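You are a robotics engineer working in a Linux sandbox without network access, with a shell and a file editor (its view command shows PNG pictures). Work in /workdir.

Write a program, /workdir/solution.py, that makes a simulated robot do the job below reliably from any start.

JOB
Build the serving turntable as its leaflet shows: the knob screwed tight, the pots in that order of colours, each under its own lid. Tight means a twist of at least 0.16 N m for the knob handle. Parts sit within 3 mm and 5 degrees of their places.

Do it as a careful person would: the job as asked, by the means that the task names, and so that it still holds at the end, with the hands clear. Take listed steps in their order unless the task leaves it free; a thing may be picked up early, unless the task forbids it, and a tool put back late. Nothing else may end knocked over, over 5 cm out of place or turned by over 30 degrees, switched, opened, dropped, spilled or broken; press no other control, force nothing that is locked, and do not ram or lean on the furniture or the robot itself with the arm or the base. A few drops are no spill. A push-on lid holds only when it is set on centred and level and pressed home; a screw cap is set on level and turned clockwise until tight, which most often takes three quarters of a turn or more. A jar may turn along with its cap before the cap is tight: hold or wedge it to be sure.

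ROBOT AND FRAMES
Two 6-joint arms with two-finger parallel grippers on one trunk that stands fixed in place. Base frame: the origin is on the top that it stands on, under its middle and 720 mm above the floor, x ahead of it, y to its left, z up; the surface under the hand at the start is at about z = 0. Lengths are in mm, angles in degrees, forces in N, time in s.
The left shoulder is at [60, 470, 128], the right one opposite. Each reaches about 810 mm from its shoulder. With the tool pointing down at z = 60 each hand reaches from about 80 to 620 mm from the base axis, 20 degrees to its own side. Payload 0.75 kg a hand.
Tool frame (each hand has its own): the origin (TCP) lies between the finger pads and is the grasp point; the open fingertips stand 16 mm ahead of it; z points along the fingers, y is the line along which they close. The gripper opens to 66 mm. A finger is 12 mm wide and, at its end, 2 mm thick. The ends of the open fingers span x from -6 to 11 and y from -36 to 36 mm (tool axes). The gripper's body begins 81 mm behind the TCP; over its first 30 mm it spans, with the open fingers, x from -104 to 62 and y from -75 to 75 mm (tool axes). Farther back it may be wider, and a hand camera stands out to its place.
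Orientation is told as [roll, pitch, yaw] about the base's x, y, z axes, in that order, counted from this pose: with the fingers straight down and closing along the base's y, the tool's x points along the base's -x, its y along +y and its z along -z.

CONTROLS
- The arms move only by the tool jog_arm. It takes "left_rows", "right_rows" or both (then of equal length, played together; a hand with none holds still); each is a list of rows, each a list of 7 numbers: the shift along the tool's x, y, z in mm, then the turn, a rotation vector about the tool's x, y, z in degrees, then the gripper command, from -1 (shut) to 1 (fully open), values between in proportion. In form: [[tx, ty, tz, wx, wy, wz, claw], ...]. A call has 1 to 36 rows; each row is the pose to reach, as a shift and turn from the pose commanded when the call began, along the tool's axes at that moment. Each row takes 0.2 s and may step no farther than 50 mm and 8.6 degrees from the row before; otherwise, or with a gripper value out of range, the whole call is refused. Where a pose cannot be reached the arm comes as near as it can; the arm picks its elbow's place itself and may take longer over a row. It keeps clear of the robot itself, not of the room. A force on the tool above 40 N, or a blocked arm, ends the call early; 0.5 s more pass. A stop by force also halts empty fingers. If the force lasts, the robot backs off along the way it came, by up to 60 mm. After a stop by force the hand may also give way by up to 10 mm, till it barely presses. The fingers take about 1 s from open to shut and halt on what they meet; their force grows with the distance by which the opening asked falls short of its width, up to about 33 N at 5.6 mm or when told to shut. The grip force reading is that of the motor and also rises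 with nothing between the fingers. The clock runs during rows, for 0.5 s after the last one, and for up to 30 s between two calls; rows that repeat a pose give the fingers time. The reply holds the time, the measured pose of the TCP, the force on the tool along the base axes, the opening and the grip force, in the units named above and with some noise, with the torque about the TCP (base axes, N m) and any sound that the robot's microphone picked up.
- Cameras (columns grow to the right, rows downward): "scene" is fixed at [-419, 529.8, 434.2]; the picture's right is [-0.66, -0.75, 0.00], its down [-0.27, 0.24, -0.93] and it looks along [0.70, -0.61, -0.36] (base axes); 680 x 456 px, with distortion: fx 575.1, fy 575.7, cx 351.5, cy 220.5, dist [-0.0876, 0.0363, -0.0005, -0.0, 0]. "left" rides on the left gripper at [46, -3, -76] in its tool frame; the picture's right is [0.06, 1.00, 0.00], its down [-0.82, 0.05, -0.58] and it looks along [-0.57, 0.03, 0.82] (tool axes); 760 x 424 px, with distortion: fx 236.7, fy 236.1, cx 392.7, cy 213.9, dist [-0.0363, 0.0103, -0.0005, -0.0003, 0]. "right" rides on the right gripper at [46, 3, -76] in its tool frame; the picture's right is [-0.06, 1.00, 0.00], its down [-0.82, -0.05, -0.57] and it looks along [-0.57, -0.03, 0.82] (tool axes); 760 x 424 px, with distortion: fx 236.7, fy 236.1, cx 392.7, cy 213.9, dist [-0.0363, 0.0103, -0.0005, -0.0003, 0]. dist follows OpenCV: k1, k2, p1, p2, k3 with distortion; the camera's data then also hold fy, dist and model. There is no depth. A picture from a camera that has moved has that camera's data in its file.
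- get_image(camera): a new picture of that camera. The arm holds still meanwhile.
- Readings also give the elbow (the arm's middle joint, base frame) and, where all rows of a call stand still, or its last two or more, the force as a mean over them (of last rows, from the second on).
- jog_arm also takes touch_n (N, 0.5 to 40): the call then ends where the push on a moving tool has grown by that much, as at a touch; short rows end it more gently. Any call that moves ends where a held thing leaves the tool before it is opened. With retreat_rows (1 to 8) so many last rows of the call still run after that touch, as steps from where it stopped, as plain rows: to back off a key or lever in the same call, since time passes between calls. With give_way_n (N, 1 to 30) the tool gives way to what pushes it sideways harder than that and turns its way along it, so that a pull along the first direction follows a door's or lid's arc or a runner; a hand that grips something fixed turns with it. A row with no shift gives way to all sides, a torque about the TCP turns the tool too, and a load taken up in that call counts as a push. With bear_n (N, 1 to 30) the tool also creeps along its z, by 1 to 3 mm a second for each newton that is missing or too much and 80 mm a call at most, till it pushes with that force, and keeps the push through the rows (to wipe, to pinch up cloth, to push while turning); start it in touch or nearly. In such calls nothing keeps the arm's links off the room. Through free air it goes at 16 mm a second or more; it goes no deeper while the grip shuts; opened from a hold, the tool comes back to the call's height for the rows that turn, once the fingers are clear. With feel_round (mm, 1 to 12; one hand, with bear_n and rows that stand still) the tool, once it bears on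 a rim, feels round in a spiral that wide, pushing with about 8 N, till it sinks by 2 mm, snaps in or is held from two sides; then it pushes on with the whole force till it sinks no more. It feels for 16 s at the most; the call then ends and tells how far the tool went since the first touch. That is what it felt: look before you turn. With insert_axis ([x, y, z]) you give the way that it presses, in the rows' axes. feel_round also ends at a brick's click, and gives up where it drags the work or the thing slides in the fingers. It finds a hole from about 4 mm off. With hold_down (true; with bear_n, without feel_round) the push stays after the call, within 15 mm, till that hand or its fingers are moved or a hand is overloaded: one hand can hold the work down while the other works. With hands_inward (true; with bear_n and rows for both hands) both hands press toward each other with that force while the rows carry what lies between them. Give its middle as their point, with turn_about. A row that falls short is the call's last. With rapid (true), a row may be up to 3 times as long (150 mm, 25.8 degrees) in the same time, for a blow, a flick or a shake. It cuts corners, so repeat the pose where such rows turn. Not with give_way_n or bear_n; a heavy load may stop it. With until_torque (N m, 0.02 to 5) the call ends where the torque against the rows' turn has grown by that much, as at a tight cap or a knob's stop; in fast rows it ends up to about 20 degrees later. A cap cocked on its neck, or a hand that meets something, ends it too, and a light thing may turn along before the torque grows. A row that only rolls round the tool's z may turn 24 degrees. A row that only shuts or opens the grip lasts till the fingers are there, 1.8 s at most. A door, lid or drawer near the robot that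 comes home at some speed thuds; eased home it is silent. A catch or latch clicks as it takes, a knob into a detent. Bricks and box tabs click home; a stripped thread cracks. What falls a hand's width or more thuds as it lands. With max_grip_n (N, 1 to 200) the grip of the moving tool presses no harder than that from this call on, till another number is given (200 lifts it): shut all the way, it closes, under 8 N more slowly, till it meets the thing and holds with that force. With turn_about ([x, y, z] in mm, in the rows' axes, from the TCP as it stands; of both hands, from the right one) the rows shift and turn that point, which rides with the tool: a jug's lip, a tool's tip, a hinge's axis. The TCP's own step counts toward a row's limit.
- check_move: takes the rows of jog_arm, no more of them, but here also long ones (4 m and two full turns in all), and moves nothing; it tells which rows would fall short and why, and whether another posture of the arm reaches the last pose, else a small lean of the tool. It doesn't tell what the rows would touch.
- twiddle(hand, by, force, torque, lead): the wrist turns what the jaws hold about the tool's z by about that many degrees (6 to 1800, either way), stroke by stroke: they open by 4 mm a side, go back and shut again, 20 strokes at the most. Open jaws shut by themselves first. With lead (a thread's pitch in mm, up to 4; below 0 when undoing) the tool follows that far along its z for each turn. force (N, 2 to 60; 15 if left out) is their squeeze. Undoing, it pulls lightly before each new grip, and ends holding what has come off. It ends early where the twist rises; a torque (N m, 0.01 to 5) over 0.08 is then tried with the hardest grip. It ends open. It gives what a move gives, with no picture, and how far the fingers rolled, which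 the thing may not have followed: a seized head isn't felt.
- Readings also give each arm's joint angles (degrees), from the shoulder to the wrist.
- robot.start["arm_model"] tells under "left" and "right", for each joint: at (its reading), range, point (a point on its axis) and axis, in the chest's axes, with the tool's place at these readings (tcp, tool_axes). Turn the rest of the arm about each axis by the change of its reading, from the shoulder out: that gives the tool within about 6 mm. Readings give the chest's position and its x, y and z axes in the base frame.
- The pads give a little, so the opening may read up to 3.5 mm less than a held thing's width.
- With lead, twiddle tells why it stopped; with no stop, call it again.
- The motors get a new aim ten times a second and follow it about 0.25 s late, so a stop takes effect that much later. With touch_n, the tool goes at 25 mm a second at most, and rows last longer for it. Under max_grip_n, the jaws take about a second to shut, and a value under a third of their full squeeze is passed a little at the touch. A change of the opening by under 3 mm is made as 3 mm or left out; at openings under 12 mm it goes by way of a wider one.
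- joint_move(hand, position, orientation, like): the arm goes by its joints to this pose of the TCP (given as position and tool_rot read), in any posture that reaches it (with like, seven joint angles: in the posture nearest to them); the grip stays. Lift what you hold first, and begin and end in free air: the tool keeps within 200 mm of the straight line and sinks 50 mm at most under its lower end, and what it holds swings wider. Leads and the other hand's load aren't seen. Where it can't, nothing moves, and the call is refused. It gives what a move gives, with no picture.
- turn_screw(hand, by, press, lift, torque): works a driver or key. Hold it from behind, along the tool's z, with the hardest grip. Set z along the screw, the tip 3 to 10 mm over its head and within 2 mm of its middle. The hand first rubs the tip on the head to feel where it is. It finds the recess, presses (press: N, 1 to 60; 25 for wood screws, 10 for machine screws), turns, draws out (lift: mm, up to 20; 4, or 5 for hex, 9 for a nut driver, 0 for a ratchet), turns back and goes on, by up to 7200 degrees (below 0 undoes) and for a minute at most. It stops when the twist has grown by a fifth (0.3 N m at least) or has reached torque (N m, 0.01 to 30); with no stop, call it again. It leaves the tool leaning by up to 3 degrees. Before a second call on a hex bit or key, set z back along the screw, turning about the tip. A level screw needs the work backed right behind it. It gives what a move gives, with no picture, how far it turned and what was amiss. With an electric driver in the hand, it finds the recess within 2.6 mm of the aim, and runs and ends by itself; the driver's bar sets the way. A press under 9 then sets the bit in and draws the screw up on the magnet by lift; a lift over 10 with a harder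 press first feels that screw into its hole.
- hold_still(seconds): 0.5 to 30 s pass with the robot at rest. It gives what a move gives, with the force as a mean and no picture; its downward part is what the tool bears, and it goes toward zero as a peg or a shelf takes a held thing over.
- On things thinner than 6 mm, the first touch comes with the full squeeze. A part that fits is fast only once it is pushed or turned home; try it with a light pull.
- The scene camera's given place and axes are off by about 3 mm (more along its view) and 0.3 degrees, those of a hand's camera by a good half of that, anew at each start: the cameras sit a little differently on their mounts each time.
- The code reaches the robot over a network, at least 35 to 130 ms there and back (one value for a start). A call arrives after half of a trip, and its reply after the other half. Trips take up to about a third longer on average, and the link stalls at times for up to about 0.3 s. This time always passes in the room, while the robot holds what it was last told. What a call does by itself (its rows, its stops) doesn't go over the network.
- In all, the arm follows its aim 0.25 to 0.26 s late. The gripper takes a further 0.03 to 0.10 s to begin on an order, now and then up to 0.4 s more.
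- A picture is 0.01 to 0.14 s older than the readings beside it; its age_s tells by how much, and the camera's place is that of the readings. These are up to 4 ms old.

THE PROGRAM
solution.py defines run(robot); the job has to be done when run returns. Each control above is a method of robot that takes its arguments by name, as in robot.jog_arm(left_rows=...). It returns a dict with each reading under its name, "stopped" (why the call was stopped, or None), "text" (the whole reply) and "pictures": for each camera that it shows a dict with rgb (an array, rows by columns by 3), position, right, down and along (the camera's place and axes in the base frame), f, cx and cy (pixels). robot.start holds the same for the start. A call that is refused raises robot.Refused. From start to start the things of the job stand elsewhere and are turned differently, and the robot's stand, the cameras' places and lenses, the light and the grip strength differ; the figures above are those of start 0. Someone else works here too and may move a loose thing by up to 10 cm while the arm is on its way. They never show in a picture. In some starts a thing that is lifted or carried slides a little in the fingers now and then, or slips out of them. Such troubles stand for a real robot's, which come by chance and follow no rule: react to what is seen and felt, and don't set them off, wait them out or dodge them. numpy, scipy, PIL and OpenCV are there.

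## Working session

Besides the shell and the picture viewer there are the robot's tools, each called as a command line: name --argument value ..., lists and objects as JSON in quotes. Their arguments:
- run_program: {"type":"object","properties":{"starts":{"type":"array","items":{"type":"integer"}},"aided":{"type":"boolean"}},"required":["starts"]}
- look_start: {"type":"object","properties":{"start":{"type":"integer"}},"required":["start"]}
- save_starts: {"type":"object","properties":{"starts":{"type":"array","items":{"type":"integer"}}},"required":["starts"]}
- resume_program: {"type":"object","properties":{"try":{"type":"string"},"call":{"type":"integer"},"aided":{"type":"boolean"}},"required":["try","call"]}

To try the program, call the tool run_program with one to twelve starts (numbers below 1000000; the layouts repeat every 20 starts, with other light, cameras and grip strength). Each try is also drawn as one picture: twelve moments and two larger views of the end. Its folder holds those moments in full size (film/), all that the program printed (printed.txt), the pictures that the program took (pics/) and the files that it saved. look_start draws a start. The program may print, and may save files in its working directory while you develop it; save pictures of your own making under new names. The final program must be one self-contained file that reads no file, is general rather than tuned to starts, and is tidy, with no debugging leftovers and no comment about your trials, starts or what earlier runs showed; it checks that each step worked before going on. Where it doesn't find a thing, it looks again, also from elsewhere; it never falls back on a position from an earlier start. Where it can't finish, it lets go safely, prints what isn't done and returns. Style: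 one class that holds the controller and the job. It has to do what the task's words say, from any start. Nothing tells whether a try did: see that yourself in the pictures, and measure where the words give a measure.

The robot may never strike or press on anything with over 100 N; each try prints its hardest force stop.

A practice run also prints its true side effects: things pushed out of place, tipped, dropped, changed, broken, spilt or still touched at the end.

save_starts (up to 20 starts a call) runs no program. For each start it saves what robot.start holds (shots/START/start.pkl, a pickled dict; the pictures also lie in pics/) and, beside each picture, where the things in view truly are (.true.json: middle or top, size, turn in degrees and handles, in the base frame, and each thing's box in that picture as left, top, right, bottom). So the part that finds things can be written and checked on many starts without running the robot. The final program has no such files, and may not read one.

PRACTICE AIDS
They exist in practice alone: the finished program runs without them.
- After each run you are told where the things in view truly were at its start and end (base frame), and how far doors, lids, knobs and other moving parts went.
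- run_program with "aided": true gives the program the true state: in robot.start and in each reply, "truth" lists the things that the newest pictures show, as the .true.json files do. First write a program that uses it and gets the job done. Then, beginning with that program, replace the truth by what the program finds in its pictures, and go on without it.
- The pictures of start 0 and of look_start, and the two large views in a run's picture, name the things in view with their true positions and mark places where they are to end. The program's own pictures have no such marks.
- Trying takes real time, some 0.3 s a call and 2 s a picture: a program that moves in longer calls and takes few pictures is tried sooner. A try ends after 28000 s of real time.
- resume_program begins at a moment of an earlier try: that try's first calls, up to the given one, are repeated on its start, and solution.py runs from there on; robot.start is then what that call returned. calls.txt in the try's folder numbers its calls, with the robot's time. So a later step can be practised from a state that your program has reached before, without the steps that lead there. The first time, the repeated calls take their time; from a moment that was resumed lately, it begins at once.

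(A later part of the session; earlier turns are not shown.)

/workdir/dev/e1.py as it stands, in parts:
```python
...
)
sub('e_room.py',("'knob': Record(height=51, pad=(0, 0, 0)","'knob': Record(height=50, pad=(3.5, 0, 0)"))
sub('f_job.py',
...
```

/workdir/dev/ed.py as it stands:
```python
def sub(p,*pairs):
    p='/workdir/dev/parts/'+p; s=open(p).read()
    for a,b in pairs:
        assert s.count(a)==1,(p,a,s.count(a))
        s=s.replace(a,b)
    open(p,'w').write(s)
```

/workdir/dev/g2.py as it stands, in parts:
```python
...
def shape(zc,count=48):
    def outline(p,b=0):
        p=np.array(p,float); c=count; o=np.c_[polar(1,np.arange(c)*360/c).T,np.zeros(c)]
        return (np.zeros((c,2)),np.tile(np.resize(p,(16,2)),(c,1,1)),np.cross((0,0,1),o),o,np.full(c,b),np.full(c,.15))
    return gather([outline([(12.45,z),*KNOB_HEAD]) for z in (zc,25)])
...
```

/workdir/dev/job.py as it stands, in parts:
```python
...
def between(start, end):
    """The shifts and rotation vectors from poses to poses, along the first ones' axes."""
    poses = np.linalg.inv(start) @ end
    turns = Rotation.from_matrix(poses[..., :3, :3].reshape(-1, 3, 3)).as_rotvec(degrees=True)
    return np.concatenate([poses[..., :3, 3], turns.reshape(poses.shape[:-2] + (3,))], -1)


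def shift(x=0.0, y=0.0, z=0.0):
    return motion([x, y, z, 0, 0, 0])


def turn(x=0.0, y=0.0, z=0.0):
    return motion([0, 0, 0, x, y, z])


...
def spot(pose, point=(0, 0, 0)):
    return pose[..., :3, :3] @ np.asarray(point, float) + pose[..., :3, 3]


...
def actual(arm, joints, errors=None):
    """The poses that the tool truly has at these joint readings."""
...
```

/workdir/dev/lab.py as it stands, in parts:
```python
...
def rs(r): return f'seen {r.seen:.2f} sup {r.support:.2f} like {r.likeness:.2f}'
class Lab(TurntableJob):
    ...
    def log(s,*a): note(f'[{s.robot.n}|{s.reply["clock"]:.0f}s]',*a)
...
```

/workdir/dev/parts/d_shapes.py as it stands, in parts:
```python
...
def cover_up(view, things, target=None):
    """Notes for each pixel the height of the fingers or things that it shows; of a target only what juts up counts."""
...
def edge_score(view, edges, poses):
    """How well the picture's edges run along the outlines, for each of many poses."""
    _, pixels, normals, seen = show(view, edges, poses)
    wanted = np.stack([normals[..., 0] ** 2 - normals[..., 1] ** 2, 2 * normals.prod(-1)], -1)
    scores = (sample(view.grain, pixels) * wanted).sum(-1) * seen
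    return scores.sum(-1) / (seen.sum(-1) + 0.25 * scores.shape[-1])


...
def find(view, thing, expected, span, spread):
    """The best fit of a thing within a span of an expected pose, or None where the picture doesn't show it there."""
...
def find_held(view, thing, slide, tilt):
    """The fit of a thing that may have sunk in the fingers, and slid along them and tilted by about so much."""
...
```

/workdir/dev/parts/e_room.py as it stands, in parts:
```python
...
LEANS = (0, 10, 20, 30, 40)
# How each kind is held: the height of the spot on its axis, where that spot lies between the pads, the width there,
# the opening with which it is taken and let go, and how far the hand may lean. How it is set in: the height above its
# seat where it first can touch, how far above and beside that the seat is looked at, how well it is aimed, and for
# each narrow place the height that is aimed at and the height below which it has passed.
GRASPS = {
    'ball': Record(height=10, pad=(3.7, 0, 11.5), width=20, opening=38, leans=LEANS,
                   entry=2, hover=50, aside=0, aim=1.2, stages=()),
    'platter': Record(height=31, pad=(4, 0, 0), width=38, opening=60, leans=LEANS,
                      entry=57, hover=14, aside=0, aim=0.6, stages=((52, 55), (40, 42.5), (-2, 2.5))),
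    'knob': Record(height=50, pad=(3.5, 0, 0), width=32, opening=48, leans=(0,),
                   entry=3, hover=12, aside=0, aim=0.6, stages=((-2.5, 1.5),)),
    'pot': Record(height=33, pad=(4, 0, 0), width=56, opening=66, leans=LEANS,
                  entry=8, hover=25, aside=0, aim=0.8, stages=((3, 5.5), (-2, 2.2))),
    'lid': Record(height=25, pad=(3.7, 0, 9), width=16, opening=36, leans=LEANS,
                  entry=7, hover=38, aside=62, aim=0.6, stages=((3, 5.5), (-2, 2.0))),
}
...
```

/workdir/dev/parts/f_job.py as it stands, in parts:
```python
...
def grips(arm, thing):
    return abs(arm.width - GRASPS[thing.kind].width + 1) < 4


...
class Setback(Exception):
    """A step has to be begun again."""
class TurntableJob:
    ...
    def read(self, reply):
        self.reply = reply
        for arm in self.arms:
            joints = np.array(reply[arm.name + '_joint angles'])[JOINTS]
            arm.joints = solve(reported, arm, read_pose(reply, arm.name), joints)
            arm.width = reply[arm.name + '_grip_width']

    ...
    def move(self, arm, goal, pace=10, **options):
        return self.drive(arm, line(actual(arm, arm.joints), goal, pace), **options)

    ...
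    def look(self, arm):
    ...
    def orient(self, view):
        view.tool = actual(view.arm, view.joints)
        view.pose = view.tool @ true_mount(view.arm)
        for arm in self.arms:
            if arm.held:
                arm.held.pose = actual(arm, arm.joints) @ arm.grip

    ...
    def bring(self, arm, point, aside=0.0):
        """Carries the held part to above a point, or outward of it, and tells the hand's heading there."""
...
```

```bash
cd /workdir/dev && sed -n 1,400p parts/f_job.py
```

```text
# ---------------------------------------------------------------- the job

# Hand poses (x, y, z, heading) of the left arm, mirrored for the right one, that together overlook its half.
LOOKOUTS = [(270, 70, 230, -20), (410, 240, 230, 0), (280, 300, 240, 0), (140, 210, 270, 0), (170, 100, 220, -30),
            (230, 430, 260, 0), (390, 400, 220, 0), (370, 130, 210, -10), (170, 300, 160, -20), (340, 330, 160, -20)]
PARK = (270, 390, 230, -10)
# Hand poses (distance from the base's axis, z, lean, roll) from which an arm is calibrated.
CHECKS = [(80, 185, 15, 0), (85, 170, 15, 45), (85, 170, 15, -45), (125, 140, 30, 0), (110, 130, 0, 0)]
# The knob's thread, the knob's place in a hand that turns it, and the last joint's angles at the ends of a stroke.
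THREAD, PITCH = 9.0, 1.5
TURNING_GRIP = np.linalg.inv(shift(z=51) @ attitude(0))
STROKE = (-160, 135)
# The torque reading in N m at which the knob is tight: the 0.16 that is asked for, and the wrist's own friction.
TIGHT = 0.235
# The distance from the shoulder within which pots and lids are set with ease.
NEAR = 540


def station(arm, x, y, z, heading):
    return within_reach(arm, shift(x, arm.side * y, z) @ attitude(arm.side * heading))


def hover_rise(thing):
    """How far above its grasp a hand has to be for its fingertips to clear a thing and its neighbours."""
    grasp = GRASPS[thing.kind]
    return max(thing.shape.top + 12, 55 - thing.rest[2, 3]) - grasp.height + TIP - grasp.pad[2]


def rise(arm, pose):
    return actual(arm, arm.joints)[2, 3] - pose[2, 3]


def grips(arm, thing):
    return abs(arm.width - GRASPS[thing.kind].width + 1) < 4


def loose(things):
    return [thing for thing in things if not thing.placed]


def levelled(thing, pose):
    if thing.kind == 'leaflet':
        return shift(*pose[:2, 3]) @ thing.rest
    return shift(*pose[:2, 3]) @ thing.rest @ turn(z=bearing(pose[:3, 0]))


def convincing(result, support=0.57):
    return result.seen > 0.45 and result.support > support and np.linalg.norm(spot(result.relative)) < 480


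def plainly_shown(view, thing):
    """Whether a picture has to show a thing well if it stands where it did."""
    sight_line = spot(view.pose) - spot(thing.pose)
    return np.linalg.norm(sight_line) < min(330, 1.4 * sight_line[2]) \
        and show(view, thing.shape.edges, thing.pose)[3].mean() > 0.85


class Unfinished(Exception):
    """The job can't go on."""


class Setback(Exception):
    """A step has to be begun again."""


class TurntableJob:
    def __init__(self, robot):
        self.robot = robot
        self.left, self.right = self.arms = [make_arm(robot.start, name) for name in ('left', 'right')]
        self.leaflet = make_thing('leaflet', 'printed brown')
        self.base = make_thing('base', 'dark brown')
        self.balls = [make_thing('ball', 'steel', BALL_BLOCK) for _ in RINGS]
        self.platter = make_thing('platter', 'brown')
        self.knob = make_thing('knob', 'walnut')
        self.pots = {colour: make_thing('pot', colour) for colour in POT_COLOURS}
        self.lids = {colour: make_thing('lid', colour) for colour in POT_COLOURS}
        self.things = [self.base, self.leaflet, self.platter, *self.pots.values(), *self.lids.values(), self.knob,
                       *self.balls]
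        self.order, self.holes, self.lead, self.thread = None, None, None, THREAD
        self.calibrated = self.tight = False
        self.sightings, self.stays = [], []
        self.reply = None
        self.read(robot.start)

    # ------------------------------------------------------------ moving

    def read(self, reply):
        self.reply = reply
        for arm in self.arms:
            joints = np.array(reply[arm.name + '_joint angles'])[JOINTS]
            arm.joints = solve(reported, arm, read_pose(reply, arm.name), joints)
            arm.width = reply[arm.name + '_grip_width']

    def sync(self, arm):
        """Makes the pose from which rows are counted a known one again: the one that holds the arm where it is."""
        aim = arm.joints + arm.lag.mean(0) * leverage(arm, arm.joints)
        pose = reported(arm, aim)
        angles = Rotation.from_matrix((pose @ FINGERS_DOWN)[:3, :3]).as_euler('xyz', degrees=True)
        arm.aim = arm.joints
        self.read(self.robot.joint_move(hand=arm.name, position=spot(pose).tolist(), orientation=angles.tolist(),
                                        like=np.insert(arm.joints, 2, 0).tolist()))
        arm.aim = aim

    def send(self, arm, rows, aim, **options):
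        """Plays rows that end at an aim for the joints, and tells whether all of them ran."""
        rows = np.c_[rows, np.full(len(rows), 2 * arm.opening / OPEN - 1)]
        self.read(self.robot.jog_arm(**{arm.name + '_rows': rows.tolist()}, **options))
        arm.aim = aim
        if self.reply['stopped'] or 'out of reach' in self.reply['text'] or 'short' in self.reply['text']:
            self.sync(arm)
            return False
        return True

    def play(self, arm, aims, **options):
        """Sends aims for the joints as rows, and tells whether all of them ran."""
        steps = [arm.aim]
        for aim in aims:
            way = between(*reported(arm, np.array([steps[-1], aim])))
            count = 1 + int(max(np.linalg.norm(way[:3]) / 45, np.linalg.norm(way[3:]) / 8))
            steps.extend(np.linspace(steps[-1], aim, count + 1)[1:])
        chunks = [np.array(steps[first:first + 36]) for first in range(1, len(steps), 36)]
        return all(self.send(arm, between(reported(arm, arm.aim), reported(arm, chunk)), chunk[-1], **options)
                   for chunk in chunks)

    def roll(self, arm, angle, pace, **options):
        """Turns the last joint alone to an angle, and tells whether it got there."""
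        way = angle - arm.aim[5]
        turns = [*np.linspace(0, way, int(abs(way) / pace) + 2)[1:], way, way]
        return self.send(arm, np.outer(turns, np.eye(6)[5]), np.append(arm.aim[:5], angle), **options)

    def drive(self, arm, poses, learn=0.4, **options):
        """Takes the tool through true poses, aiming each joint past them by as much as it has been trailing."""
        start = goal = turned = arm.joints
        aims = []
        for pose in poses:
            goal = solve(actual, arm, pose, goal)
            moving = np.abs(goal - turned) > 0.03
            arm.sense, turned = np.where(moving, goal > turned, arm.sense), np.where(moving, goal, turned)
            aims.append(goal + arm.lag[arm.sense, range(6)] * leverage(arm, goal))
        arm.parked = False
        if not self.play(arm, aims + aims[-1:], **options):
            return False
        miss = np.clip((goal - arm.joints) / leverage(arm, goal), -0.8, 0.8)
        arm.lag[arm.sense, range(6)] += learn * miss * (np.abs(goal - start) > 0.03)
        return True

    def move(self, arm, goal, pace=10, **options):
        return self.drive(arm, line(actual(arm, arm.joints), goal, pace), **options)

    def press(self, arm, depth):
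        """Aims the tool below what it rests on; the soft joints turn each millimetre into about a newton."""
        self.move(arm, shift(z=-depth) @ actual(arm, arm.joints), learn=0)

    def travel(self, arm, goal):
        other = self.arms[arm is self.left]
        if not other.parked and not other.held:
            self.park(other)
        self.go(arm, goal)

    def go(self, arm, goal):
        poses = route(arm, goal, self.obstacles())
        if poses is None:
            raise Setback(f'the {arm.name} hand finds no clear way')
        if not self.drive(arm, poses):
            raise Setback(f'the {arm.name} hand was stopped on its way')

    def park(self, arm):
        self.go(arm, station(arm, *PARK))
        arm.parked = True

    def settle(self, arm, goal, tolerance=0.35):
        """Nudges the tool until it stands over a goal, leaving alone what is already near enough."""
        for _ in range(6):
            now, aim = actual(arm, arm.joints), goal.copy()
            if np.linalg.norm(between(now, goal)[3:]) < 0.7:
                aim[:3, :3] = now[:3, :3]
            if abs(now[2, 3] - goal[2, 3]) < max(1.2, tolerance):
                aim[2, 3] = now[2, 3]
            if np.abs(between(now, aim)).max() < tolerance:
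                break
            self.move(arm, aim, learn=0.3)

    def set_opening(self, arm, opening, width=None):
        """Moves the fingers, and gives them more time if they haven't come to the width that is expected."""
        arm.opening = opening
        for _ in range(2):
            self.play(arm, [arm.aim])
            if abs(arm.width - (width or opening)) < 3:
                return

    # ------------------------------------------------------------ seeing

    def obstacles(self, target=None):
        left_out = [target, *(arm.held for arm in self.arms)]
        return [thing for thing in self.things if thing.pose is not None and all(thing is not one for one in left_out)]

    def look(self, arm):
        picture = self.robot.get_image(camera=arm.name)['pictures'][arm.name]
        arm.joints = solve(reported, arm, camera_pose(picture) @ np.linalg.inv(arm.given_mount), arm.joints)
        view = make_view(picture, None)
        view.arm, view.joints, view.width = arm, arm.joints, arm.width
        self.orient(view)
        arm.table = view.table = table_shade(view, arm.table)
        return view

    def orient(self, view):
        view.tool = actual(view.arm, view.joints)
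        view.pose = view.tool @ true_mount(view.arm)
        for arm in self.arms:
            if arm.held:
                arm.held.pose = actual(arm, arm.joints) @ arm.grip

    def measure(self, view, thing, span, spread=(50, 50, 1.5, .3, .3, 20)):
        expected = shift(*view.pose[:2, 3]) @ thing.rest @ turn(z=thing.yaw) if thing.pose is None else thing.pose
        if thing.kind == 'ball':
            spread = (50, 50, .3, .3, .3, 1)
        if thing is self.platter and self.order:
            thing.shape = platter_shape([self.pots[colour].placed * (POT_SEAT + 42 + 2 * self.lids[colour].placed)
                                         for colour in self.order])
        cover_up(view, [other for other in self.things if other.pose is not None], thing)
        return find(view, thing, expected, span, spread)

    def sight(self, view, thing, span=12):
        """Looks for a thing near where it was, and notes where it is; a far view doesn't overrule what is known."""
        result = self.measure(view, thing, span)
        if result:
            if thing.kind in ('base', 'platter', 'pot', 'lid') and not thing.placed and convincing(result, 0.65):
                if thing.stay is not None and apart(result.pose, self.stays[thing.stay]) > 7:
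                    thing.stay = None
                self.record(view, thing, result)
            if not thing.sure or np.linalg.norm(spot(result.relative)) < 300:
                self.put(thing, view.pose @ result.relative)
        return result

    def record(self, view, thing, result):
        """Adds a sighting of a thing that stands level at a known height to the calibration."""
        if thing.stay is None:
            thing.stay = len(self.stays)
            self.stays.append(levelled(thing, result.pose))
        result.hand, result.stay, result.joints = int(view.arm is self.right), thing.stay, view.joints
        self.sightings.append(result)
        misses = calibrate(self.arms, self.sightings, self.stays)
        self.orient(view)
        return misses

    def put(self, thing, pose):
        """Notes where a thing is; what sits on it goes along."""
        thing.pose = levelled(thing, pose)
        thing.yaw = bearing(pose[:3, 0]) * (thing is not self.leaflet)
        for other in self.things:
            if other.host is thing:
                self.put(other, thing.pose @ other.seat)

    def calibrate_arm(self, arm):
        """Finds the errors of an arm's readings from pictures of the base in several postures."""
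        base, rough = self.base, (50, 50, 8, 3, 3, 20)
        for lookout in [LOOKOUTS[0], *LOOKOUTS]:
            self.travel(arm, shift(z=max(0, 220 - lookout[2])) @ station(arm, *lookout))
            view, base.stay, count, pictures = self.look(arm), None, len(self.sightings), []
            result = self.measure(view, base, 300, rough)
            if result is None:
                continue
            for check in [None, *CHECKS]:
                if check:
                    distance, height, lean, roll = check
                    heading = bearing(spot(base.pose) - arm.shoulder)
                    pose = shift(*base.pose[:2, 3], height) @ turn(z=heading) @ shift(x=-distance) @ attitude(0, lean)
                    self.travel(arm, within_reach(arm, pose @ turn(z=roll)))
                    view = self.look(arm)
                    result = self.measure(view, base, 45, rough)
                pictures.append(view.picture)
                if result:
                    misses = self.record(view, base, result)
                    self.put(base, self.stays[base.stay])
            if len(self.sightings) - count > 4 and misses[count:].max() < 12:
                arm.mount = shift(*camera_offset(pictures, arm.given_mount)) @ arm.given_mount
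                calibrate(self.arms, self.sightings, self.stays)
                return
            del self.sightings[count:]
            arm.errors = np.zeros_like(arm.errors)
        raise Unfinished('the base was not found')

    def calibrate_arms(self):
        for arm in self.arms:
            self.sync(arm)
        self.calibrate_arm(self.left)
        first = self.base.stay
        self.calibrate_arm(self.right)
        if apart(self.stays[first], self.stays[self.base.stay]) < 35:
            for sighting in self.sightings:
                sighting.stay = first
            self.base.stay = first
            calibrate(self.arms, self.sightings, self.stays)
        self.put(self.base, self.stays[self.base.stay])
        self.base.sure = self.calibrated = True

    def scan(self, view, focus, refuted):
        """Measures again what lies loose, and looks all over the picture for what is missing or has gone."""
        for thing in self.things:
            if thing.host or thing is self.leaflet and self.order:
                continue
            if thing.pose is not None:
                result = self.sight(view, thing)
                if result and convincing(result):
                    thing.sure = True
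                    if thing is self.leaflet:
                        self.order = read_colours(view, result)
                elif thing is focus or not result and plainly_shown(view, thing):
                    thing.pose, thing.sure, self.lead = None, False, spot(thing.pose)
            if not thing.sure and (thing.pose is None or not result):
                self.discover(view, thing, refuted)

    def discover(self, view, thing, refuted):
        """Looks all over a picture for a thing, at each height at which it may lie."""
        guess, rest, thing.pose = thing.pose, thing.rest, None
        for height in (BALL_BLOCK, 0, BALL_SEAT) if thing.kind == 'ball' and self.holes else [self.floor(thing, None)]:
            thing.rest = rest if thing is self.leaflet else shift(z=height)
            result = self.measure(view, thing, 400)
            if result and result.seen > 0.45 and self.floor(thing, result.pose) == height \
                    and (thing.placed or gaps(spot(result.pose)[None] + (0, 0, 60), self.obstacles()) > -9) \
                    and (convincing(result) or guess is None and all(apart(result.pose, pose) > 25 for pose in refuted)):
                return self.put(thing, result.pose)
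        thing.pose, thing.rest = guess, rest

    def floor(self, thing, pose):
        """The height at which a thing rests if it lies at a place."""
        if thing.kind != 'ball':
            return PLATTER_SEAT * (thing is self.base.host)
        if self.holes is None or any(apart(pose, hole) < 9 for hole in self.holes):
            return BALL_BLOCK
        return BALL_SEAT * (self.base.pose is not None and apart(pose, self.base.pose) < 98)

    def overlook(self, point, arm=None, roll=0):
        """An arm, and a pose in free air from which its camera has a good view of a point."""
        arm = arm or min(self.arms, key=lambda arm: np.linalg.norm(point - arm.shoulder))
        above = shift(*point) @ shift(z=160) @ turn(z=bearing(point - arm.shoulder))
        poses = [within_reach(arm, above @ shift(x=-back) @ attitude(0, back / 6) @ turn(z=roll))
                 for back in (0, 60, 120, 180)]
        return arm, max(poses, key=lambda pose: min(15, room(pose, OPEN, self.obstacles())))

    def search(self):
        """Looks from one lookout after the other, and closer at what is doubtful, till every part is found."""
        lookouts = [(arm, station(arm, *lookout)) for lookouts in (LOOKOUTS[:4], LOOKOUTS[4:])
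                    for arm in (self.right, self.left) for lookout in lookouts]
        if self.holes and self.lead is not None:
            lookouts.sort(key=lambda lookout: apart(lookout[1], shift(*self.lead)))
            lookouts.insert(0, self.overlook(self.lead))
        refuted = []
        for count in range(60):
            wanted = [thing for thing in self.things if not thing.sure or thing is self.leaflet and not self.order]
            focus = next((thing for thing in wanted if thing.pose is not None), None)
            if not wanted:
                self.holes = self.holes or [ball.pose for ball in self.balls]
                return
            if focus and (self.holes or count >= 8):
                refuted.append(focus.pose)
                arm, pose = self.overlook(spot(focus.pose))
            elif lookouts:
                focus, (arm, pose) = None, lookouts.pop(0)
            else:
                break
            arm.opening = OPEN
            try:
                self.travel(arm, pose)
            except Setback:
                pass
            self.scan(self.look(arm), focus, refuted)
        raise Unfinished('these were not found: ' + ', '.join(thing.name for thing in wanted))

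    def locate(self, view, thing):
        """Measures where a thing is now, or the turntable that bears it; looks again from higher up if need be."""
        arm = view.arm
        if thing.kind == 'pot' and thing.placed and not self.lids[thing.colour].placed and self.sight(view, thing):
            return
        while thing.host:
            thing = thing.host
        if self.sight(view, thing):
            return
        start = actual(arm, arm.joints)
        self.move(arm, shift(z=15) @ start)
        self.move(arm, within_reach(arm, shift(z=70) @ start), 20)
        if not self.sight(self.look(arm), thing):
            thing.sure, self.lead = False, spot(thing.pose)
            raise Setback(f'the {thing.name} is not where it was')
        self.go(arm, start)

    def seated(self, view, thing):
        """Whether a picture shows a placed part in its seat. For the knob it notes how far that is screwed down."""
        result = self.measure(view, thing, 6, (1, 1, 5, 2, 2, 5) if thing is self.knob else (5, 5, 4, 4, 4, 5))
        if not result or apart(result.pose, thing.pose) > 6.5:
            return False
        if thing is self.knob:
            self.set_thread(result.pose[2, 3] - PLATTER_SEAT - KNOB_SEAT)
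        return abs(result.pose[2, 3] - thing.pose[2, 3]) < 3 and slant(result.pose) < 6

    def set_thread(self, left):
        """Notes how much thread the knob has left to go."""
        self.thread = np.clip(left, 0, THREAD)
        self.knob.seat, self.knob.rest = shift(z=KNOB_SEAT + self.thread), shift(z=PLATTER_SEAT + KNOB_SEAT + self.thread)
        self.put(self.platter, self.platter.pose)
```

```bash
cd /workdir/dev && sed -n 400,780p parts/f_job.py
```

```text
        self.put(self.platter, self.platter.pose)

    def confirm(self, arm, things):
        """Checks from here, and then from elsewhere, that parts sit in their seats; those that don't are loose."""
        centre = spot(self.base.pose, (0, 0, 40 * self.platter.placed))
        for roll in (None, 0, 70, -70):
            if roll is not None:
                self.travel(arm, self.overlook(centre, arm, roll)[1])
            view = self.look(arm)
            self.sight(view, self.base.host or self.base)
            things = [thing for thing in things if not self.seated(view, thing)]
            if not things:
                return
        for thing in things:
            thing.placed, thing.host, thing.sure, self.lead = False, None, False, spot(thing.pose)
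        raise Setback('not in its seat: ' + ', '.join(thing.name for thing in things))

    # ------------------------------------------------------------ taking and setting down

    def plan(self, arm, thing, point):
        """The cost, grip and heading of the best way for an arm to take a thing and set it on a point."""
        grasp = GRASPS[thing.kind]
        others = self.obstacles(thing)
        best = (np.inf, None, None)
        for lean in grasp.leans:
            if lean / 8 < best[0]:
                grip = grip_for(thing.kind, lean)
                cost, heading = best_heading(arm, spot(thing.pose), grip, grasp.opening, hover_rise(thing), others,
                                             thing.tried)
                cost += best_heading(arm, point, grip, grasp.opening, grasp.entry + 12, others)[0] + lean / 8
                if cost < best[0]:
                    best = (cost, grip, heading)
        return best

    def approach(self, arm, thing, point):
        """Brings the open fingers round a thing, after a look from right above it."""
        grasp = GRASPS[thing.kind]
        arm.opening = grasp.opening
        for _ in range(3):
            _, grip, heading = self.plan(arm, thing, point)
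            if grip is None:
                raise Setback(f'the {thing.name} is out of reach')
            planned = thing.pose
            self.travel(arm, shift(z=hover_rise(thing)) @ tool_for(spot(planned), heading, grip))
            view = self.look(arm)
            self.locate(view, thing)
            for other in self.obstacles(thing):
                if other.kind in GRASPS and not other.placed and apart(other.pose, thing.pose) < 130:
                    self.sight(view, other)
            goal = tool_for(spot(thing.pose), heading, grip)
            if apart(planned, thing.pose) < 8 and room(goal, grasp.opening, self.obstacles(thing)) > -3:
                break
        else:
            raise Setback(f'the {thing.name} does not stay where it is seen')
        thing.tried.append(heading)
        above = shift(z=hover_rise(thing) - 8) @ goal
        if not self.drive(arm, [*line(actual(arm, arm.joints), above, 6), *line(above, goal, 9)]) \
                or np.linalg.norm(between(actual(arm, arm.joints), goal)[:3]) > 7:
            raise Setback(f'the hand did not get round the {thing.name}')
        self.settle(arm, goal, 0.9)

    def shut(self, arm, thing):
        self.set_opening(arm, 0.0, GRASPS[thing.kind].width - 1.5)
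        if not grips(arm, thing):
            raise Setback(f'the {thing.name} was not gripped')

    def take(self, arm, thing, point):
        self.approach(arm, thing, point)
        arm.grip, arm.free_lag = np.linalg.inv(actual(arm, arm.joints)) @ thing.pose, arm.lag.copy()
        arm.grip[1, 3] = 0
        arm.held, thing.origin, thing.stay = thing, thing.pose, None
        self.shut(arm, thing)
        self.move(arm, shift(z=12) @ actual(arm, arm.joints), 4)
        self.check_grip(self.look(arm))

    def check_grip(self, view):
        """Checks that the hand still holds its part, and measures how that lies in it."""
        arm, thing = view.arm, view.arm.held
        if not grips(arm, thing):
            raise Setback(f'the {thing.name} has slipped out')
        cover_up(view, [thing], thing)
        results = [find(view, thing, view.tool @ turn(y=swing) @ arm.grip, 6, (4, 4, 3, 3, 3, 5))
                   for swing in ((0, 4, -4, 8, -8) if thing is self.knob else (0,))]
        result = max(filter(None, results), default=None, key=lambda result: edge_score(
            view, thing.shape.edges, result.pose) - 0.004 * np.linalg.norm(between(thing.pose, result.pose)))
        if result:
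            arm.grip = np.linalg.inv(view.tool) @ result.pose
            self.orient(view)
        return result

    def bring(self, arm, point, aside=0.0):
        """Carries the held part to above a point, or outward of it, and tells the hand's heading there."""
        grasp = GRASPS[arm.held.kind]
        _, heading = best_heading(arm, point, arm.grip, grasp.opening, grasp.entry + 12, self.obstacles())
        if heading is None:
            raise Setback(f'the place of the {arm.held.name} is out of reach')
        above = shift(z=grasp.entry + grasp.hover) @ tool_for(point, heading, arm.grip)
        self.travel(arm, max((within_reach(arm, above @ shift(y=side)) for side in (aside, -aside)),
                             key=lambda pose: apart(pose, self.base.pose)))
        return heading

    def insert(self, arm, goal):
        """Lowers the held part into its seat, feeling round where it catches, and tells whether it is in."""
        for aim, passed in GRASPS[arm.held.kind].stages:
            pressed = shift(z=aim) @ goal
            self.move(arm, pressed, 4, learn=0)
            for radius in (2.4, 3.6):
                if grips(arm, arm.held) and rise(arm, goal) > passed:
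                    self.drive(arm, spiral(pressed, radius), learn=0)
            if not grips(arm, arm.held) or rise(arm, goal) > passed:
                return False
        return True

    def set_in(self, arm, host, seat):
        """Sets the held part in a seat of a host and keeps hold of it; tells the tool's pose with the part home."""
        thing, grasp = arm.held, GRASPS[arm.held.kind]
        for _ in range(3):
            heading = self.bring(arm, spot(host.pose @ seat), grasp.aside)
            view = self.look(arm)
            self.check_grip(view)
            if thing is not self.platter:
                self.locate(view, host)
            goal = tool_for(spot(host.pose @ seat), heading, arm.grip)
            above, over = shift(z=grasp.entry + 5) @ goal, shift(z=grasp.entry + min(30, grasp.hover)) @ goal
            if self.drive(arm, [*line(actual(arm, arm.joints), over, 12), *line(over, above, 6)]):
                self.settle(arm, above, grasp.aim)
                if grips(arm, thing) and self.insert(arm, goal):
                    return goal
            if not grips(arm, thing):
                raise Setback(f'the {thing.name} has slipped out')
        raise Setback(f'the {thing.name} does not go in')

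    def let_go(self, arm, thing):
        """Opens the fingers and lifts them clear of a thing."""
        self.set_opening(arm, GRASPS[thing.kind].opening)
        if arm.held:
            arm.held, arm.lag = None, arm.free_lag
        self.move(arm, within_reach(arm, shift(z=hover_rise(thing)) @ actual(arm, arm.joints)), 8)

    def leave(self, arm, host, seat):
        """Leaves the held part in its seat."""
        thing = arm.held
        thing.placed, thing.host, thing.seat, thing.tried = True, host, seat, []
        thing.rest = shift(z=(host.pose @ seat)[2, 3])
        self.put(thing, host.pose @ seat)
        self.let_go(arm, thing)

    def put_back(self, arm):
        """Sets the held part down where it was taken from."""
        thing, point = arm.held, spot(arm.held.origin)
        goal = tool_for(point, self.bring(arm, point), arm.grip)
        self.move(arm, shift(z=8) @ goal, 8)
        self.settle(arm, shift(z=6) @ goal, 1.2)
        self.move(arm, goal, 3, learn=0)
        self.let_go(arm, thing)
        thing.pose = thing.origin

    def free_hands(self):
        """After a setback: puts back what is held, and lifts the open hands. What was handled is to be found again."""
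        for arm in self.arms:
            thing = arm.held
            if thing:
                thing.sure, self.lead = False, spot(thing.origin)
                if grips(arm, thing):
                    self.put_back(arm)
                    continue
                self.lead = spot(actual(arm, arm.joints) @ arm.grip) * (1, 1, 0)
                thing.pose, arm.held, arm.lag = None, None, arm.free_lag
            if not arm.parked:
                if arm.opening == 0:
                    self.set_opening(arm, min(OPEN, max(arm.width + 14, 36)))
                tool = actual(arm, arm.joints)
                self.move(arm, within_reach(arm, shift(z=np.clip(170 - tool[2, 3], 0, 50)) @ tool))

    # ------------------------------------------------------------ the leaflet's steps

    def set_ball(self):
        """Sets a ball in the free ring that is farthest from the balls' side."""
        seat = max(self.free_rings(), key=lambda seat: apart(self.base.pose @ seat, shift(*self.left.shoulder)))
        point = spot(self.base.pose @ seat)
        ball, arm = min(product(loose(self.balls), self.arms), key=lambda choice: self.plan(
            choice[1], choice[0], point)[0] + choice[0].pose[1, 3] / 100 + (choice[1] is self.right))
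        self.take(arm, ball, point)
        self.set_in(arm, self.base, seat)
        self.leave(arm, self.base, seat)
        self.confirm(arm, [ball])

    def free_rings(self):
        seats = [shift(*ring, BALL_SEAT) for ring in RINGS]
        return [seat for seat in seats if all(apart(seat, ball.seat) > 1 for ball in self.balls if ball.placed)]

    def set_platter(self):
        seat = shift(z=PLATTER_SEAT)
        arm = min(self.arms, key=lambda arm: self.plan(arm, self.platter, spot(self.base.pose @ seat))[0])
        self.travel(arm, self.overlook(spot(self.base.pose), arm)[1])
        self.locate(self.look(arm), self.base)
        self.confirm(arm, self.balls)
        self.take(arm, self.platter, spot(self.base.pose @ seat))
        self.set_in(arm, self.base, seat)
        pose = actual(arm, arm.joints) @ arm.grip
        # From now on the platter hides the base, which is therefore reckoned from it.
        self.base.host, self.base.seat = self.platter, np.linalg.inv(seat)
        self.platter.placed, self.platter.rest = True, seat
        self.put(self.platter, pose)
        self.let_go(arm, self.platter)
        self.locate(self.look(arm), self.platter)

    def shortfall(self):
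        """How far the spindle stands beyond the reach of the right hand pointing straight down."""
        pose = self.platter.pose @ shift(z=KNOB_SEAT + THREAD + hover_rise(self.knob) - 4) @ np.linalg.inv(TURNING_GRIP)
        return apart(pose, within_reach(self.right, pose))

    def draw_near(self):
        """Slides the turntable by its hub to where the knob can be turned with the wrist alone."""
        arm, platter = self.right, self.platter
        way = shift(*polar(self.shortfall() + 8, bearing(arm.shoulder - spot(platter.pose))))
        self.approach(arm, platter, spot(way @ platter.pose))
        self.shut(arm, platter)
        start = actual(arm, arm.joints)
        self.move(arm, way @ start, 3, learn=0)
        self.put(platter, actual(arm, arm.joints) @ np.linalg.inv(start) @ platter.pose)
        self.sync(arm)
        self.let_go(arm, platter)
        self.locate(self.look(arm), platter)

    def start_knob(self):
        """Stands the knob on the end of the spindle."""
        arm, seat = self.right, shift(z=KNOB_SEAT + THREAD)
        self.take(arm, self.knob, spot(self.platter.pose @ seat))
        self.set_in(arm, self.platter, seat)
        self.sync(arm)
        self.leave(arm, self.platter, seat)
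        self.confirm(arm, [self.knob])

    def tighten_knob(self):
        """Screws the knob down stroke by stroke, till the wrist feels the twist that is asked for and some more."""
        arm, knob, push = self.right, self.knob, 6
        self.approach(arm, knob, spot(knob.pose))
        for _ in range(14):
            self.roll(arm, STROKE[0], 22)
            self.locate(self.look(arm), knob)
            self.settle(arm, tool_for(spot(knob.pose), heading_of(actual(arm, arm.joints)), TURNING_GRIP), 0.7)
            self.shut(arm, knob)
            self.press(arm, 6)
            free = self.roll(arm, STROKE[1], 12, until_torque=0.12)
            if not grips(arm, knob):
                raise Setback('the fingers have slipped off the knob')
            self.set_thread(self.thread - PITCH * (arm.joints[5] - STROKE[0]) / 360)
            if not free:
                self.press(arm, push)
                twist, push = np.median([self.twist(arm) for _ in range(3)]), min(push + 4, 16)
                self.sync(arm)
                if twist > TIGHT:
                    break
            self.set_opening(arm, GRASPS['knob'].opening)
        else:
            raise Setback('the knob does not get tight')
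        self.let_go(arm, knob)
        self.confirm(arm, [knob])
        if self.thread > 3:
            raise Setback('the knob is not down on the hub')
        self.tight = True

    def twist(self, arm):
        self.roll(arm, min(arm.aim[5] + 10, 170), 2.5)
        return abs(self.reply[arm.name + '_ft_torque'][2])

    def fill(self, seats):
        """Sets one of the parts, each given with its host and seat; turns the platter if none of those is near."""
        arm = self.right
        poses = [host.pose @ seat for _, host, seat in seats]
        near = [apart(pose, shift(*arm.shoulder)) < NEAR for pose in poses]
        if not any(near) and self.turn_platter(poses):
            return
        costs = [self.plan(arm, thing, spot(pose))[0] + 100 * (not close)
                 for (thing, _, _), pose, close in zip(seats, poses, near)]
        thing, host, seat = seats[np.argmin(costs)]
        self.take(arm, thing, spot(host.pose @ seat))
        self.set_in(arm, host, seat)
        self.leave(arm, host, seat)
        self.confirm(arm, [thing])

    def turn_platter(self, poses):
        """Turns the platter by one of its pots so as to bring the poses near, and tells whether there was a way."""
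        arm = self.right

        def spin(angle):
            return self.platter.pose @ turn(z=angle) @ np.linalg.inv(self.platter.pose)

        def distances(poses):
            return apart(np.array(poses), shift(*arm.shoulder))

        choices = [(np.maximum(distances(spin(angle) @ poses) - (NEAR - 25), 0).clip(0, 40).sum() + abs(angle) / 30,
                    angle, pot) for angle in range(-150, 151, 6) for pot in self.pots.values() if pot.placed
                   and distances([spin(angle * share) @ pot.pose for share in (0, 0.5, 1)]).max() < NEAR + 10
                   and distances(spin(angle) @ poses).min() < NEAR - 10]
        if not choices:
            return False
        _, angle, pot = min(choices, key=lambda choice: choice[0])
        self.approach(arm, pot, spot(pot.pose))
        self.shut(arm, pot)
        start = actual(arm, arm.joints)
        self.drive(arm, [spin(angle * share) @ start for share in eased(abs(angle) / 5)], learn=0)
        self.put(self.platter, self.platter.pose @ turn(z=heading_of(actual(arm, arm.joints)) - heading_of(start)))
        self.let_go(arm, pot)
        self.confirm(arm, [self.lids[pot.colour] if self.lids[pot.colour].placed else pot])
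        return True

    def step(self):
        """Does what comes next, and tells whether the job is done."""
        if not self.calibrated:
            self.calibrate_arms()
        self.search()
        if loose(self.balls):
            self.set_ball()
        elif not self.platter.placed:
            self.set_platter()
        elif not self.tight and self.shortfall() > 0:
            self.draw_near()
        elif not self.knob.placed:
            self.start_knob()
        elif not self.tight:
            self.tighten_knob()
        elif loose(self.pots.values()):
            self.fill([(pot, self.platter, shift(*WELLS[self.order.index(pot.colour)], POT_SEAT))
                       for pot in loose(self.pots.values())])
        elif loose(self.lids.values()):
            self.fill([(lid, self.pots[lid.colour], shift(z=LID_SEAT)) for lid in loose(self.lids.values())])
        else:
            self.confirm(self.right, list(self.lids.values()))
            return True
        return False

    def assemble(self):
        setbacks = 0
        for _ in range(90):
            try:
                if setbacks:
                    self.free_hands()
                if self.step():
                    return
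                setbacks = 0
            except (Setback, self.robot.Refused) as setback:
                print(f'Setback: {setback}')
                setbacks += 1
                if setbacks > 7:
                    break
        raise Unfinished('there were too many setbacks')

    def withdraw(self):
        """Ends with both hands empty and clear of the work."""
        for action in (self.free_hands, *(partial(self.retire, arm) for arm in self.arms)):
            try:
                action()
            except (Setback, self.robot.Refused) as setback:
                print(f'Setback: {setback}')

    def retire(self, arm):
        """Parks an arm; a part that could not be put back is first set down right where it is."""
        if arm.held:
            tool = actual(arm, arm.joints)
            self.move(arm, shift(z=-spot(tool @ arm.grip)[2]) @ tool, 5, touch_n=8)
            self.let_go(arm, arm.held)
        if not arm.parked:
            self.park(arm)

    def run(self):
        try:
            self.assemble()
            print('The turntable is built.')
        except Unfinished as reason:
            parts = [thing.name for thing in loose(self.things) if thing.kind in GRASPS]
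            print(f'Not done, as {reason}. Not placed: {", ".join(parts) or "nothing"}.',
                  '' if self.tight else 'The knob is not tight.')
        self.withdraw()


def run(robot):
    TurntableJob(robot).run()
```

```bash
cd /workdir/dev && cat lab.py use.sh dg.py lg.sh build.py ed.py; cat vw.py; cat g4.py; cat ../solution.py; ls ../runs | tail -8; df -h /workdir | tail -1
```

```text
# development harness around the job: logging, overlays, checkpoints
import pickle,sys,time,traceback,copy,os
from job import *
import job
np.set_printoptions(precision=1,suppress=True,linewidth=220)
LOG=[None]
def note(*a):
    if LOG[0] is None: LOG[0]=open('log.txt','w')
    print(*a,file=LOG[0],flush=True)
def both(*a): print(*a); note(*a)
class Counter:
    def __init__(s,robot,n=0): s.r=robot; s.n=n; s.start=robot.start; s.Refused=robot.Refused; s.last=None; s.truth={}
    def __getattr__(s,k):
        f=getattr(s.r,k)
        def g(**a):
            s.n+=1
            try: r=f(**a)
            except s.Refused as e: both(f'  [{s.n}] REFUSED',str(e)[:200]); raise
            s.last=r; t=r.get('text','')
            if r.get('stopped') or 'reach' in t or 'short' in t: (note if 'torque grew' in str(r.get('stopped')) else both)(f'  [{s.n}] {k} STOP',(r.get('stopped') or t[-200:])[:200])
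            if any(w in t.lower() for w in('sound','heard','click','thud')): both(f'  [{s.n}] SOUND',[l[:150] for l in t.split('\n') if any(w in l.lower() for w in('sound','heard','click','thud'))])
            return r
        return g
def overlay(v,items):
    im=v.picture['rgb'][...,::-1].copy()
    for edges,P,col in items:
        _,u,_,seen=show(v,edges,P)
        for x in u[seen].round().astype(int): im[min(max(x[1],0),423),min(max(x[0],0),759)]=col
    return im
def rs(r): return f'seen {r.seen:.2f} sup {r.support:.2f} like {r.likeness:.2f}'
class Lab(TurntableJob):
    verbose=True; until=None
    def log(s,*a): note(f'[{s.robot.n}|{s.reply["clock"]:.0f}s]',*a)
    def look(s,arm):
        v=super().look(arm); v.n=s.robot.n; p=dict(v.picture); p['rgb']=cv2.imencode('.png',p['rgb'])[1]
        pickle.dump(dict(picture=p,pose=v.pose,tool=v.tool,width=v.width,table=v.table,arm=arm.name,held=arm.held and arm.held.name,grip=arm.grip,things=[(t.kind,t.colour,t.pose,t.rest) for t in s.things]),open(f'v{v.n:04d}.pkl','wb'))
        s.log('look',arm.name,spot(v.tool)); return v
    def measure(s,view,thing,span,*a,**k):
        r=super().measure(view,thing,span,*a,**k)
        if r or span<100: s.log('  see' if span<100 else '  FIND',thing.name,'none' if r is None else f'{spot(r.pose)} {rs(r)} tilt {slant(r.pose):.1f}'+(f' d={spot(r.pose)-spot(thing.pose)}' if thing.pose is not None else ''))
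        return r
    def check_grip(s,view):
        g=view.arm.grip; r=super().check_grip(view)
        s.log('  grip',view.arm.held.name,'none' if r is None else f'{between(g,view.arm.grip)} {rs(r)} w {view.arm.width}'); return r
    def state(s,arm,goal=None,tag=''):
        T=actual(arm,arm.joints); s.log(tag,'at',spot(T),'' if goal is None else f'err {spot(T)-spot(goal)} rot {between(goal,T)[3:]}','w',arm.width,'F',s.reply[arm.name+'_contact_force'],'T',s.reply[arm.name+'_ft_torque'])
    def shut(s,arm,thing):
        T=actual(arm,arm.joints); s.log('shut on',thing.name,'lean %.0f'%slant(T),'j6 %.0f'%arm.joints[5],'in tool',between(T,thing.pose@shift(z=GRASPS[thing.kind].height))[:3])
        try: super().shut(arm,thing)
        finally: s.log('  width',arm.width)
    def insert(s,arm,goal):
        s.state(arm,goal,'insert '+arm.held.name); s.goal=goal; ok=super().insert(arm,goal); s.goal=None; s.log('  inserted',ok); return ok
    def drive(s,arm,poses,*a,**k):
        ok=super().drive(arm,poses,*a,**k)
        if getattr(s,'goal',None) is not None: s.state(arm,s.goal,'    spiral' if len(poses)==33 else '    down')
        return ok
    def roll(s,arm,angle,pace,**k):
        ok=super().roll(arm,angle,pace,**k)
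        if angle>-150: s.state(arm,None,f'  roll {ok} j6 {arm.joints[5]:.0f}')
        return ok
    def free_hands(s):
        s.goal=None; super().free_hands()
    def step(s):
        s.save(s.robot.n)
        if s.until and s.until(s): raise Unfinished('stop asked')
        try: return super().step()
        except Setback as e: s.log('SETBACK',e); print(f'[{s.robot.n}]',end=' '); raise
    def search(s):
        n=s.robot.n; super().search()
        if s.robot.n>n: s.log('searched in',s.robot.n-n,'calls'); s.summary()
    def save(s,tag):
        d={k:v for k,v in s.__dict__.items() if k not in('robot','reply','until')}
        pickle.dump((s.robot.n,d),open(f'ck_{tag}.pkl','wb')); note('=== STEP',s.robot.n,'placed',sum(t.placed for t in s.things),'real %.0f'%(time.time()-T0))
    @classmethod
    def load(cls,robot,path):
        n,d=pickle.load(open(path,'rb')); s=cls.__new__(cls); s.__dict__.update(d); s.robot=Counter(robot,n); s.reply=robot.start
        for t in s.things: t.shape=SHAPES[t.kind]
        if 'left_position' in robot.start: s.read(robot.start)
        return s
    def summary(s):
        note('order',s.order); note('errors',s.left.errors,s.right.errors)
        note({t.name:None if t.pose is None else tuple(spot(t.pose)[:2].round().astype(int).tolist()) for t in s.things if t.kind!='ball'},[None if t.pose is None else tuple(spot(t.pose)[:2].round().astype(int).tolist()) for t in s.balls])
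T0=time.time()
def full(robot): Lab(Counter(robot)).run()
#!/bin/bash
# use.sh            -> full logged run ; use.sh RUN CALL -> resume from a checkpoint
cd /workdir/dev; python build.py
if [ -z "$1" ]; then B="lab.full(robot)"; else B="lab.Lab.load(robot,'/workdir/runs/$1/ck_$2.pkl').run()"; fi
printf "import sys; sys.path.insert(0,'/workdir/dev')\nimport lab\ndef run(robot): $B\n" > ../solution.py
import sys,glob,re
import numpy as np
for d in sorted(glob.glob(f'/workdir/runs/{sys.argv[1]}*')):
    L=open(d+'/log.txt').read().split('\n'); out=[]; ins=None; tw=[]; gr=[]; sp=[]
    for i,l in enumerate(L):
        n=re.match(r'\s*\[(\d+)',l); n=n and n[1]
        if 'searched in' in l: out.append(f'{n}:search '+l.split()[3])
        if 'SETBACK' in l: out.append(f'{n}:!'+l.split('SETBACK ')[1])
        if 'STOP' in l and 'torque grew' not in l: out.append(f'{n}:STOP '+l.split('): ')[-1][:28])
        if 'SOUND' in l or 'REFUSED' in l: out.append(l.strip()[:90])
        if '] insert ' in l: ins=[l.split('insert ')[1].split(' at')[0],n,0]
        if 'spiral at' in l: ins[2]+=1
        if 'inserted' in l and (ins[2] or 'False' in l): sp.append(f'{ins[1]}:{ins[0]} s{ins[2]}'+('' if 'True' in l else ' FAIL'))
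        if '  roll ' in l: tw.append(l.split(', ')[-1][:-1]+('*' if 'False' in l else ''))
        if '  grip ' in l:
            if l.endswith('none'): gr.append(f'{n}:'+l.split('grip ')[1])
            else:
                x=np.array(l.split('[')[2].split(']')[0].split(),float)
                if np.abs(x[:2]).max()>2 or abs(x[2])>3 or np.abs(x[3:5]).max()>3.5: gr.append(f'{n}:'+l.split('grip ')[1].split(' [')[0]+str(x[:5].tolist()))
    print(d[14:],'|',' ; '.join(out)); print('   ins',sp); print('   twist',' '.join(tw)); print('   grip',gr)
#!/bin/bash
# lg.sh RUN FROM TO [pattern]
awk -v a=$2 -v b=$3 'match($0,/\[[0-9]+[]|]/){n=substr($0,RSTART+1,RLENGTH-2)+0} n>=a&&n<=b' /workdir/runs/$1/log.txt | grep -v "^{" | grep -E "${4:-.}" | cut -c1-${5:-165}
import glob,sys
s=''.join(open(f).read().rstrip('\n')+'\n\n\n' for f in sorted(glob.glob('/workdir/dev/parts/*.py'))).rstrip('\n')+'\n'
open('/workdir/dev/job.py','w').write(s)
if len(sys.argv)>1: open('/workdir/solution.py','w').write(s)
def sub(p,*pairs):
    p='/workdir/dev/parts/'+p; s=open(p).read()
    for a,b in pairs:
        assert s.count(a)==1,(p,a,s.count(a))
        s=s.replace(a,b)
    open(p,'w').write(s)
from lab import *
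from mont import *
import glob
def loadv(f):
    d=pickle.load(open(f,'rb'))
    if d['picture']['rgb'].ndim<3: d['picture']['rgb']=cv2.imdecode(d['picture']['rgb'],1)
    v=make_view(d['picture'],d['pose']); v.tool=d['tool']; v.width=d['width']; v.table=d['table']; v.d=d; T=[]
    for k,c,p,rest in d['things']:
        t=make_thing(k,c); t.pose=p; t.rest=rest; T.append(t)
    v.T=T; v.known=[t for t in T if t.pose is not None]; cover_up(v,[]); return v
def vfile(run,n): return glob.glob(f'/workdir/runs/{run}*/v{n:04d}.pkl')[0]
def vs(run): return [int(f[-8:-4]) for f in sorted(glob.glob(f'/workdir/runs/{run}*/v*.pkl'))]
def sheet(run,ns,cols=2,scale=1.0,ov=True,box=None):
    ims=[]
    for n in ns:
        v=loadv(vfile(run,n)); im=overlay(v,[(t.shape.edges,t.pose,(255,255,0)) for t in v.known] if ov else [])[::-1,::-1].copy()
        ims.append(im if box is None else im[box[1]:box[3],box[0]:box[2]].copy())
    mont(ims,'/workdir/view/a.jpg',cols,scale,[str(n) for n in ns])
if __name__=='__main__': sheet(sys.argv[1],[int(x) for x in sys.argv[2:]])
from vw import *
PL={'platter':(1.5,3),'pot':(1.5,.6),'lid':(1.5,.6),'knob':(.05,.05)}
for run in sys.argv[1:]:
    prev=None; out=[]
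    for n in vs(run):
        d=pickle.load(open(vfile(run,n),'rb')); h=d['held']
        if h!=prev: g0=d['grip']
        new=h!=prev; prev=h
        if not h or h=='ball': continue
        v=loadv(vfile(run,n)); t=[t for t in v.T if t.name==h][0]; t.pose=v.tool@g0
        r=find_held(v,t,*PL[t.kind]); dp=(np.linalg.inv(v.tool)@r.pose-g0)[:3,3]; dr=between(t.pose,r.pose)
        out.append((f'\n{n} {h:11s}' if new else ' |')+f' {dp[0]:+.1f} {dp[1]:+.1f} {dp[2]:+.1f} t{np.hypot(*dr[3:5]):.1f} s{r.support:.2f}')
    print(run,''.join(out))
import sys; sys.path.insert(0,'/workdir/dev')
import lab
def run(robot): lab.full(robot)
016_start1
017_start1
018_start1
019_start1
020_start0
020_start19
021_start2
021_start4
/dev/vda        252G  2.9G   79G   4% /
```

```bash
cd /workdir/dev && cp -r parts parts_021 && python - <<'EOF'
from ed import sub
sub('e_room.py',
("""# How each kind is held: the height of the spot on its axis, where that spot lies between the pads, the width there,
# the opening with which it is taken and let go, and how far the hand may lean. How it is set in: the height above its
# seat where it first can touch, how far above and beside that the seat is looked at, how well it is aimed, and for
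# each narrow place the height that is aimed at and the height below which it has passed.
""",
"""# How each kind is held: the height of the spot on its axis, where that spot lies between the pads, the width there,
# the opening with which it is taken and let go, how far the hand may lean, and how freely a picture may tell it to have
# slid and tilted in the fingers. How it is set in: the height above its seat where it first can touch, how far above
# and beside that the seat is looked at, how well it is aimed, how often that is tried with one grip, and for each
# narrow place the height that is aimed at and the height below which it has passed.
"""),
("width=20, opening=38, leans=LEANS,\n                   entry=2, hover=50, aside=0, aim=1.2, stages=()),",
 "width=20, opening=31, leans=LEANS, slack=None,\n                   entry=2, hover=50, aside=0, aim=1.2, tries=3, stages=()),"),
("opening=60, leans=LEANS,\n                      entry=57, hover=14, aside=0, aim=0.6, stages","opening=60, leans=LEANS, slack=(1.5, 3),\n                      entry=57, hover=14, aside=0, aim=0.6, tries=3, stages"),
("leans=(0,),\n                   entry=3, hover=12, aside=0, aim=0.6, stages","leans=(0,), slack=(0.05, 0.05),\n                   entry=3, hover=12, aside=0, aim=0.6, tries=1, stages"),
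("opening=66, leans=LEANS,\n                  entry=8, hover=25, aside=0, aim=0.8, stages","opening=66, leans=LEANS, slack=(1.5, 0.6),\n                  entry=8, hover=25, aside=0, aim=0.8, tries=3, stages"),
("opening=36, leans=LEANS,\n                  entry=7, hover=38, aside=62, aim=0.6, stages","opening=36, leans=LEANS, slack=(1.5, 0.6),\n                  entry=7, hover=38, aside=62, aim=0.6, tries=3, stages"),
)
sub('f_job.py',
("""        self.move(arm, shift(z=12) @ actual(arm, arm.joints), 4)
        self.check_grip(self.look(arm))

    def check_grip(self, view):
        \"\"\"Checks that the hand still holds its part, and measures how that lies in it.\"\"\"
        arm, thing = view.arm, view.arm.held
        if not grips(arm, thing):
            raise Setback(f'the {thing.name} has slipped out')
        cover_up(view, [thing], thing)
        results = [find(view, thing, view.tool @ turn(y=swing) @ arm.grip, 6, (4, 4, 3, 3, 3, 5))
                   for swing in ((0, 4, -4, 8, -8) if thing is self.knob else (0,))]
        result = max(filter(None, results), default=None, key=lambda result: edge_score(
            view, thing.shape.edges, result.pose) - 0.004 * np.linalg.norm(between(thing.pose, result.pose)))
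        if result:
            arm.grip = np.linalg.inv(view.tool) @ result.pose
            self.orient(view)
        return result
""",
"""        self.move(arm, shift(z=12) @ actual(arm, arm.joints), 4)
        check_hold(arm)

    def measure_grip(self, view):
        \"\"\"Measures how the held part lies in the hand. A ball finds its ring without that.\"\"\"
        arm, thing = view.arm, view.arm.held
        slack = GRASPS[thing.kind].slack
        result = slack and find_held(view, thing, *slack)
        if result and result.support > 0.45:
            arm.grip = np.linalg.inv(view.tool) @ result.pose
            self.orient(view)
        return result
"""),
("""        for _ in range(3):
            heading = self.bring(arm, spot(host.pose @ seat), grasp.aside)
            view = self.look(arm)
            self.check_grip(view)
""",
"""        for _ in range(grasp.tries):
            heading = self.bring(arm, spot(host.pose @ seat), grasp.aside)
            check_hold(arm)
            view = self.look(arm)
            self.measure_grip(view)
"""),
("""            if not grips(arm, thing):
                raise Setback(f'the {thing.name} has slipped out')
        raise Setback(f'the {thing.name} does not go in')
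""",
"""            check_hold(arm)
        raise Setback(f'the {thing.name} does not go in')
"""),
("""def loose(things):""",
"""def check_hold(arm):
    if not grips(arm, arm.held):
        raise Setback(f'the {arm.held.name} has slipped out')


def loose(things):"""),
)
s=open('lab.py').read()
s=s.replace("def check_grip(s,view):\n        g=view.arm.grip; r=super().check_grip(view)\n        s.log('  grip',view.arm.held.name,'none' if r is None else f'{between(g,view.arm.grip)} {rs(r)} w {view.arm.width}'); return r",
"def measure_grip(s,view):\n        g=view.arm.grip; r=super().measure_grip(view)\n        if r: s.log('  grip',view.arm.held.name,f'{between(g,view.arm.grip)} sup {r.support:.2f} w {view.arm.width}' if r.support>.45 else f'sup {r.support:.2f} none')\n        return r")
open('lab.py','w').write(s)
EOF
./use.sh && python -c "import lab" && cat k3.py
```

```text
from vw import *
ims=[]
L=[(a.split(':')[0],int(a.split(':')[1])) for a in sys.argv[1:]]
for run,n in L:
    v=loadv(vfile(run,n)); k=[t for t in v.T if t.kind=='knob'][0]
    p=project(v,apply(k.pose,[(0,0,22)]))[0].astype(int)
    print(n, between(v.tool,k.pose@np.linalg.inv(FINGERS_DOWN)))
    im=v.picture['rgb'][...,::-1][p[1]-50:p[1]+65,p[0]-50:p[0]+50]
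    im=cv2.resize(im,None,fx=4,fy=4,interpolation=cv2.INTER_CUBIC)
    for q in (show(v,k.shape.edges,k.pose)[1]-p+50.5)*4: cv2.circle(im,tuple(q.astype(int).tolist()),1,(255,255,0),-1)
    ims.append(im[::-1,::-1].copy())
mont(ims,'/workdir/view/a.jpg',4,1.0,[str(n) for _,n in L])
```

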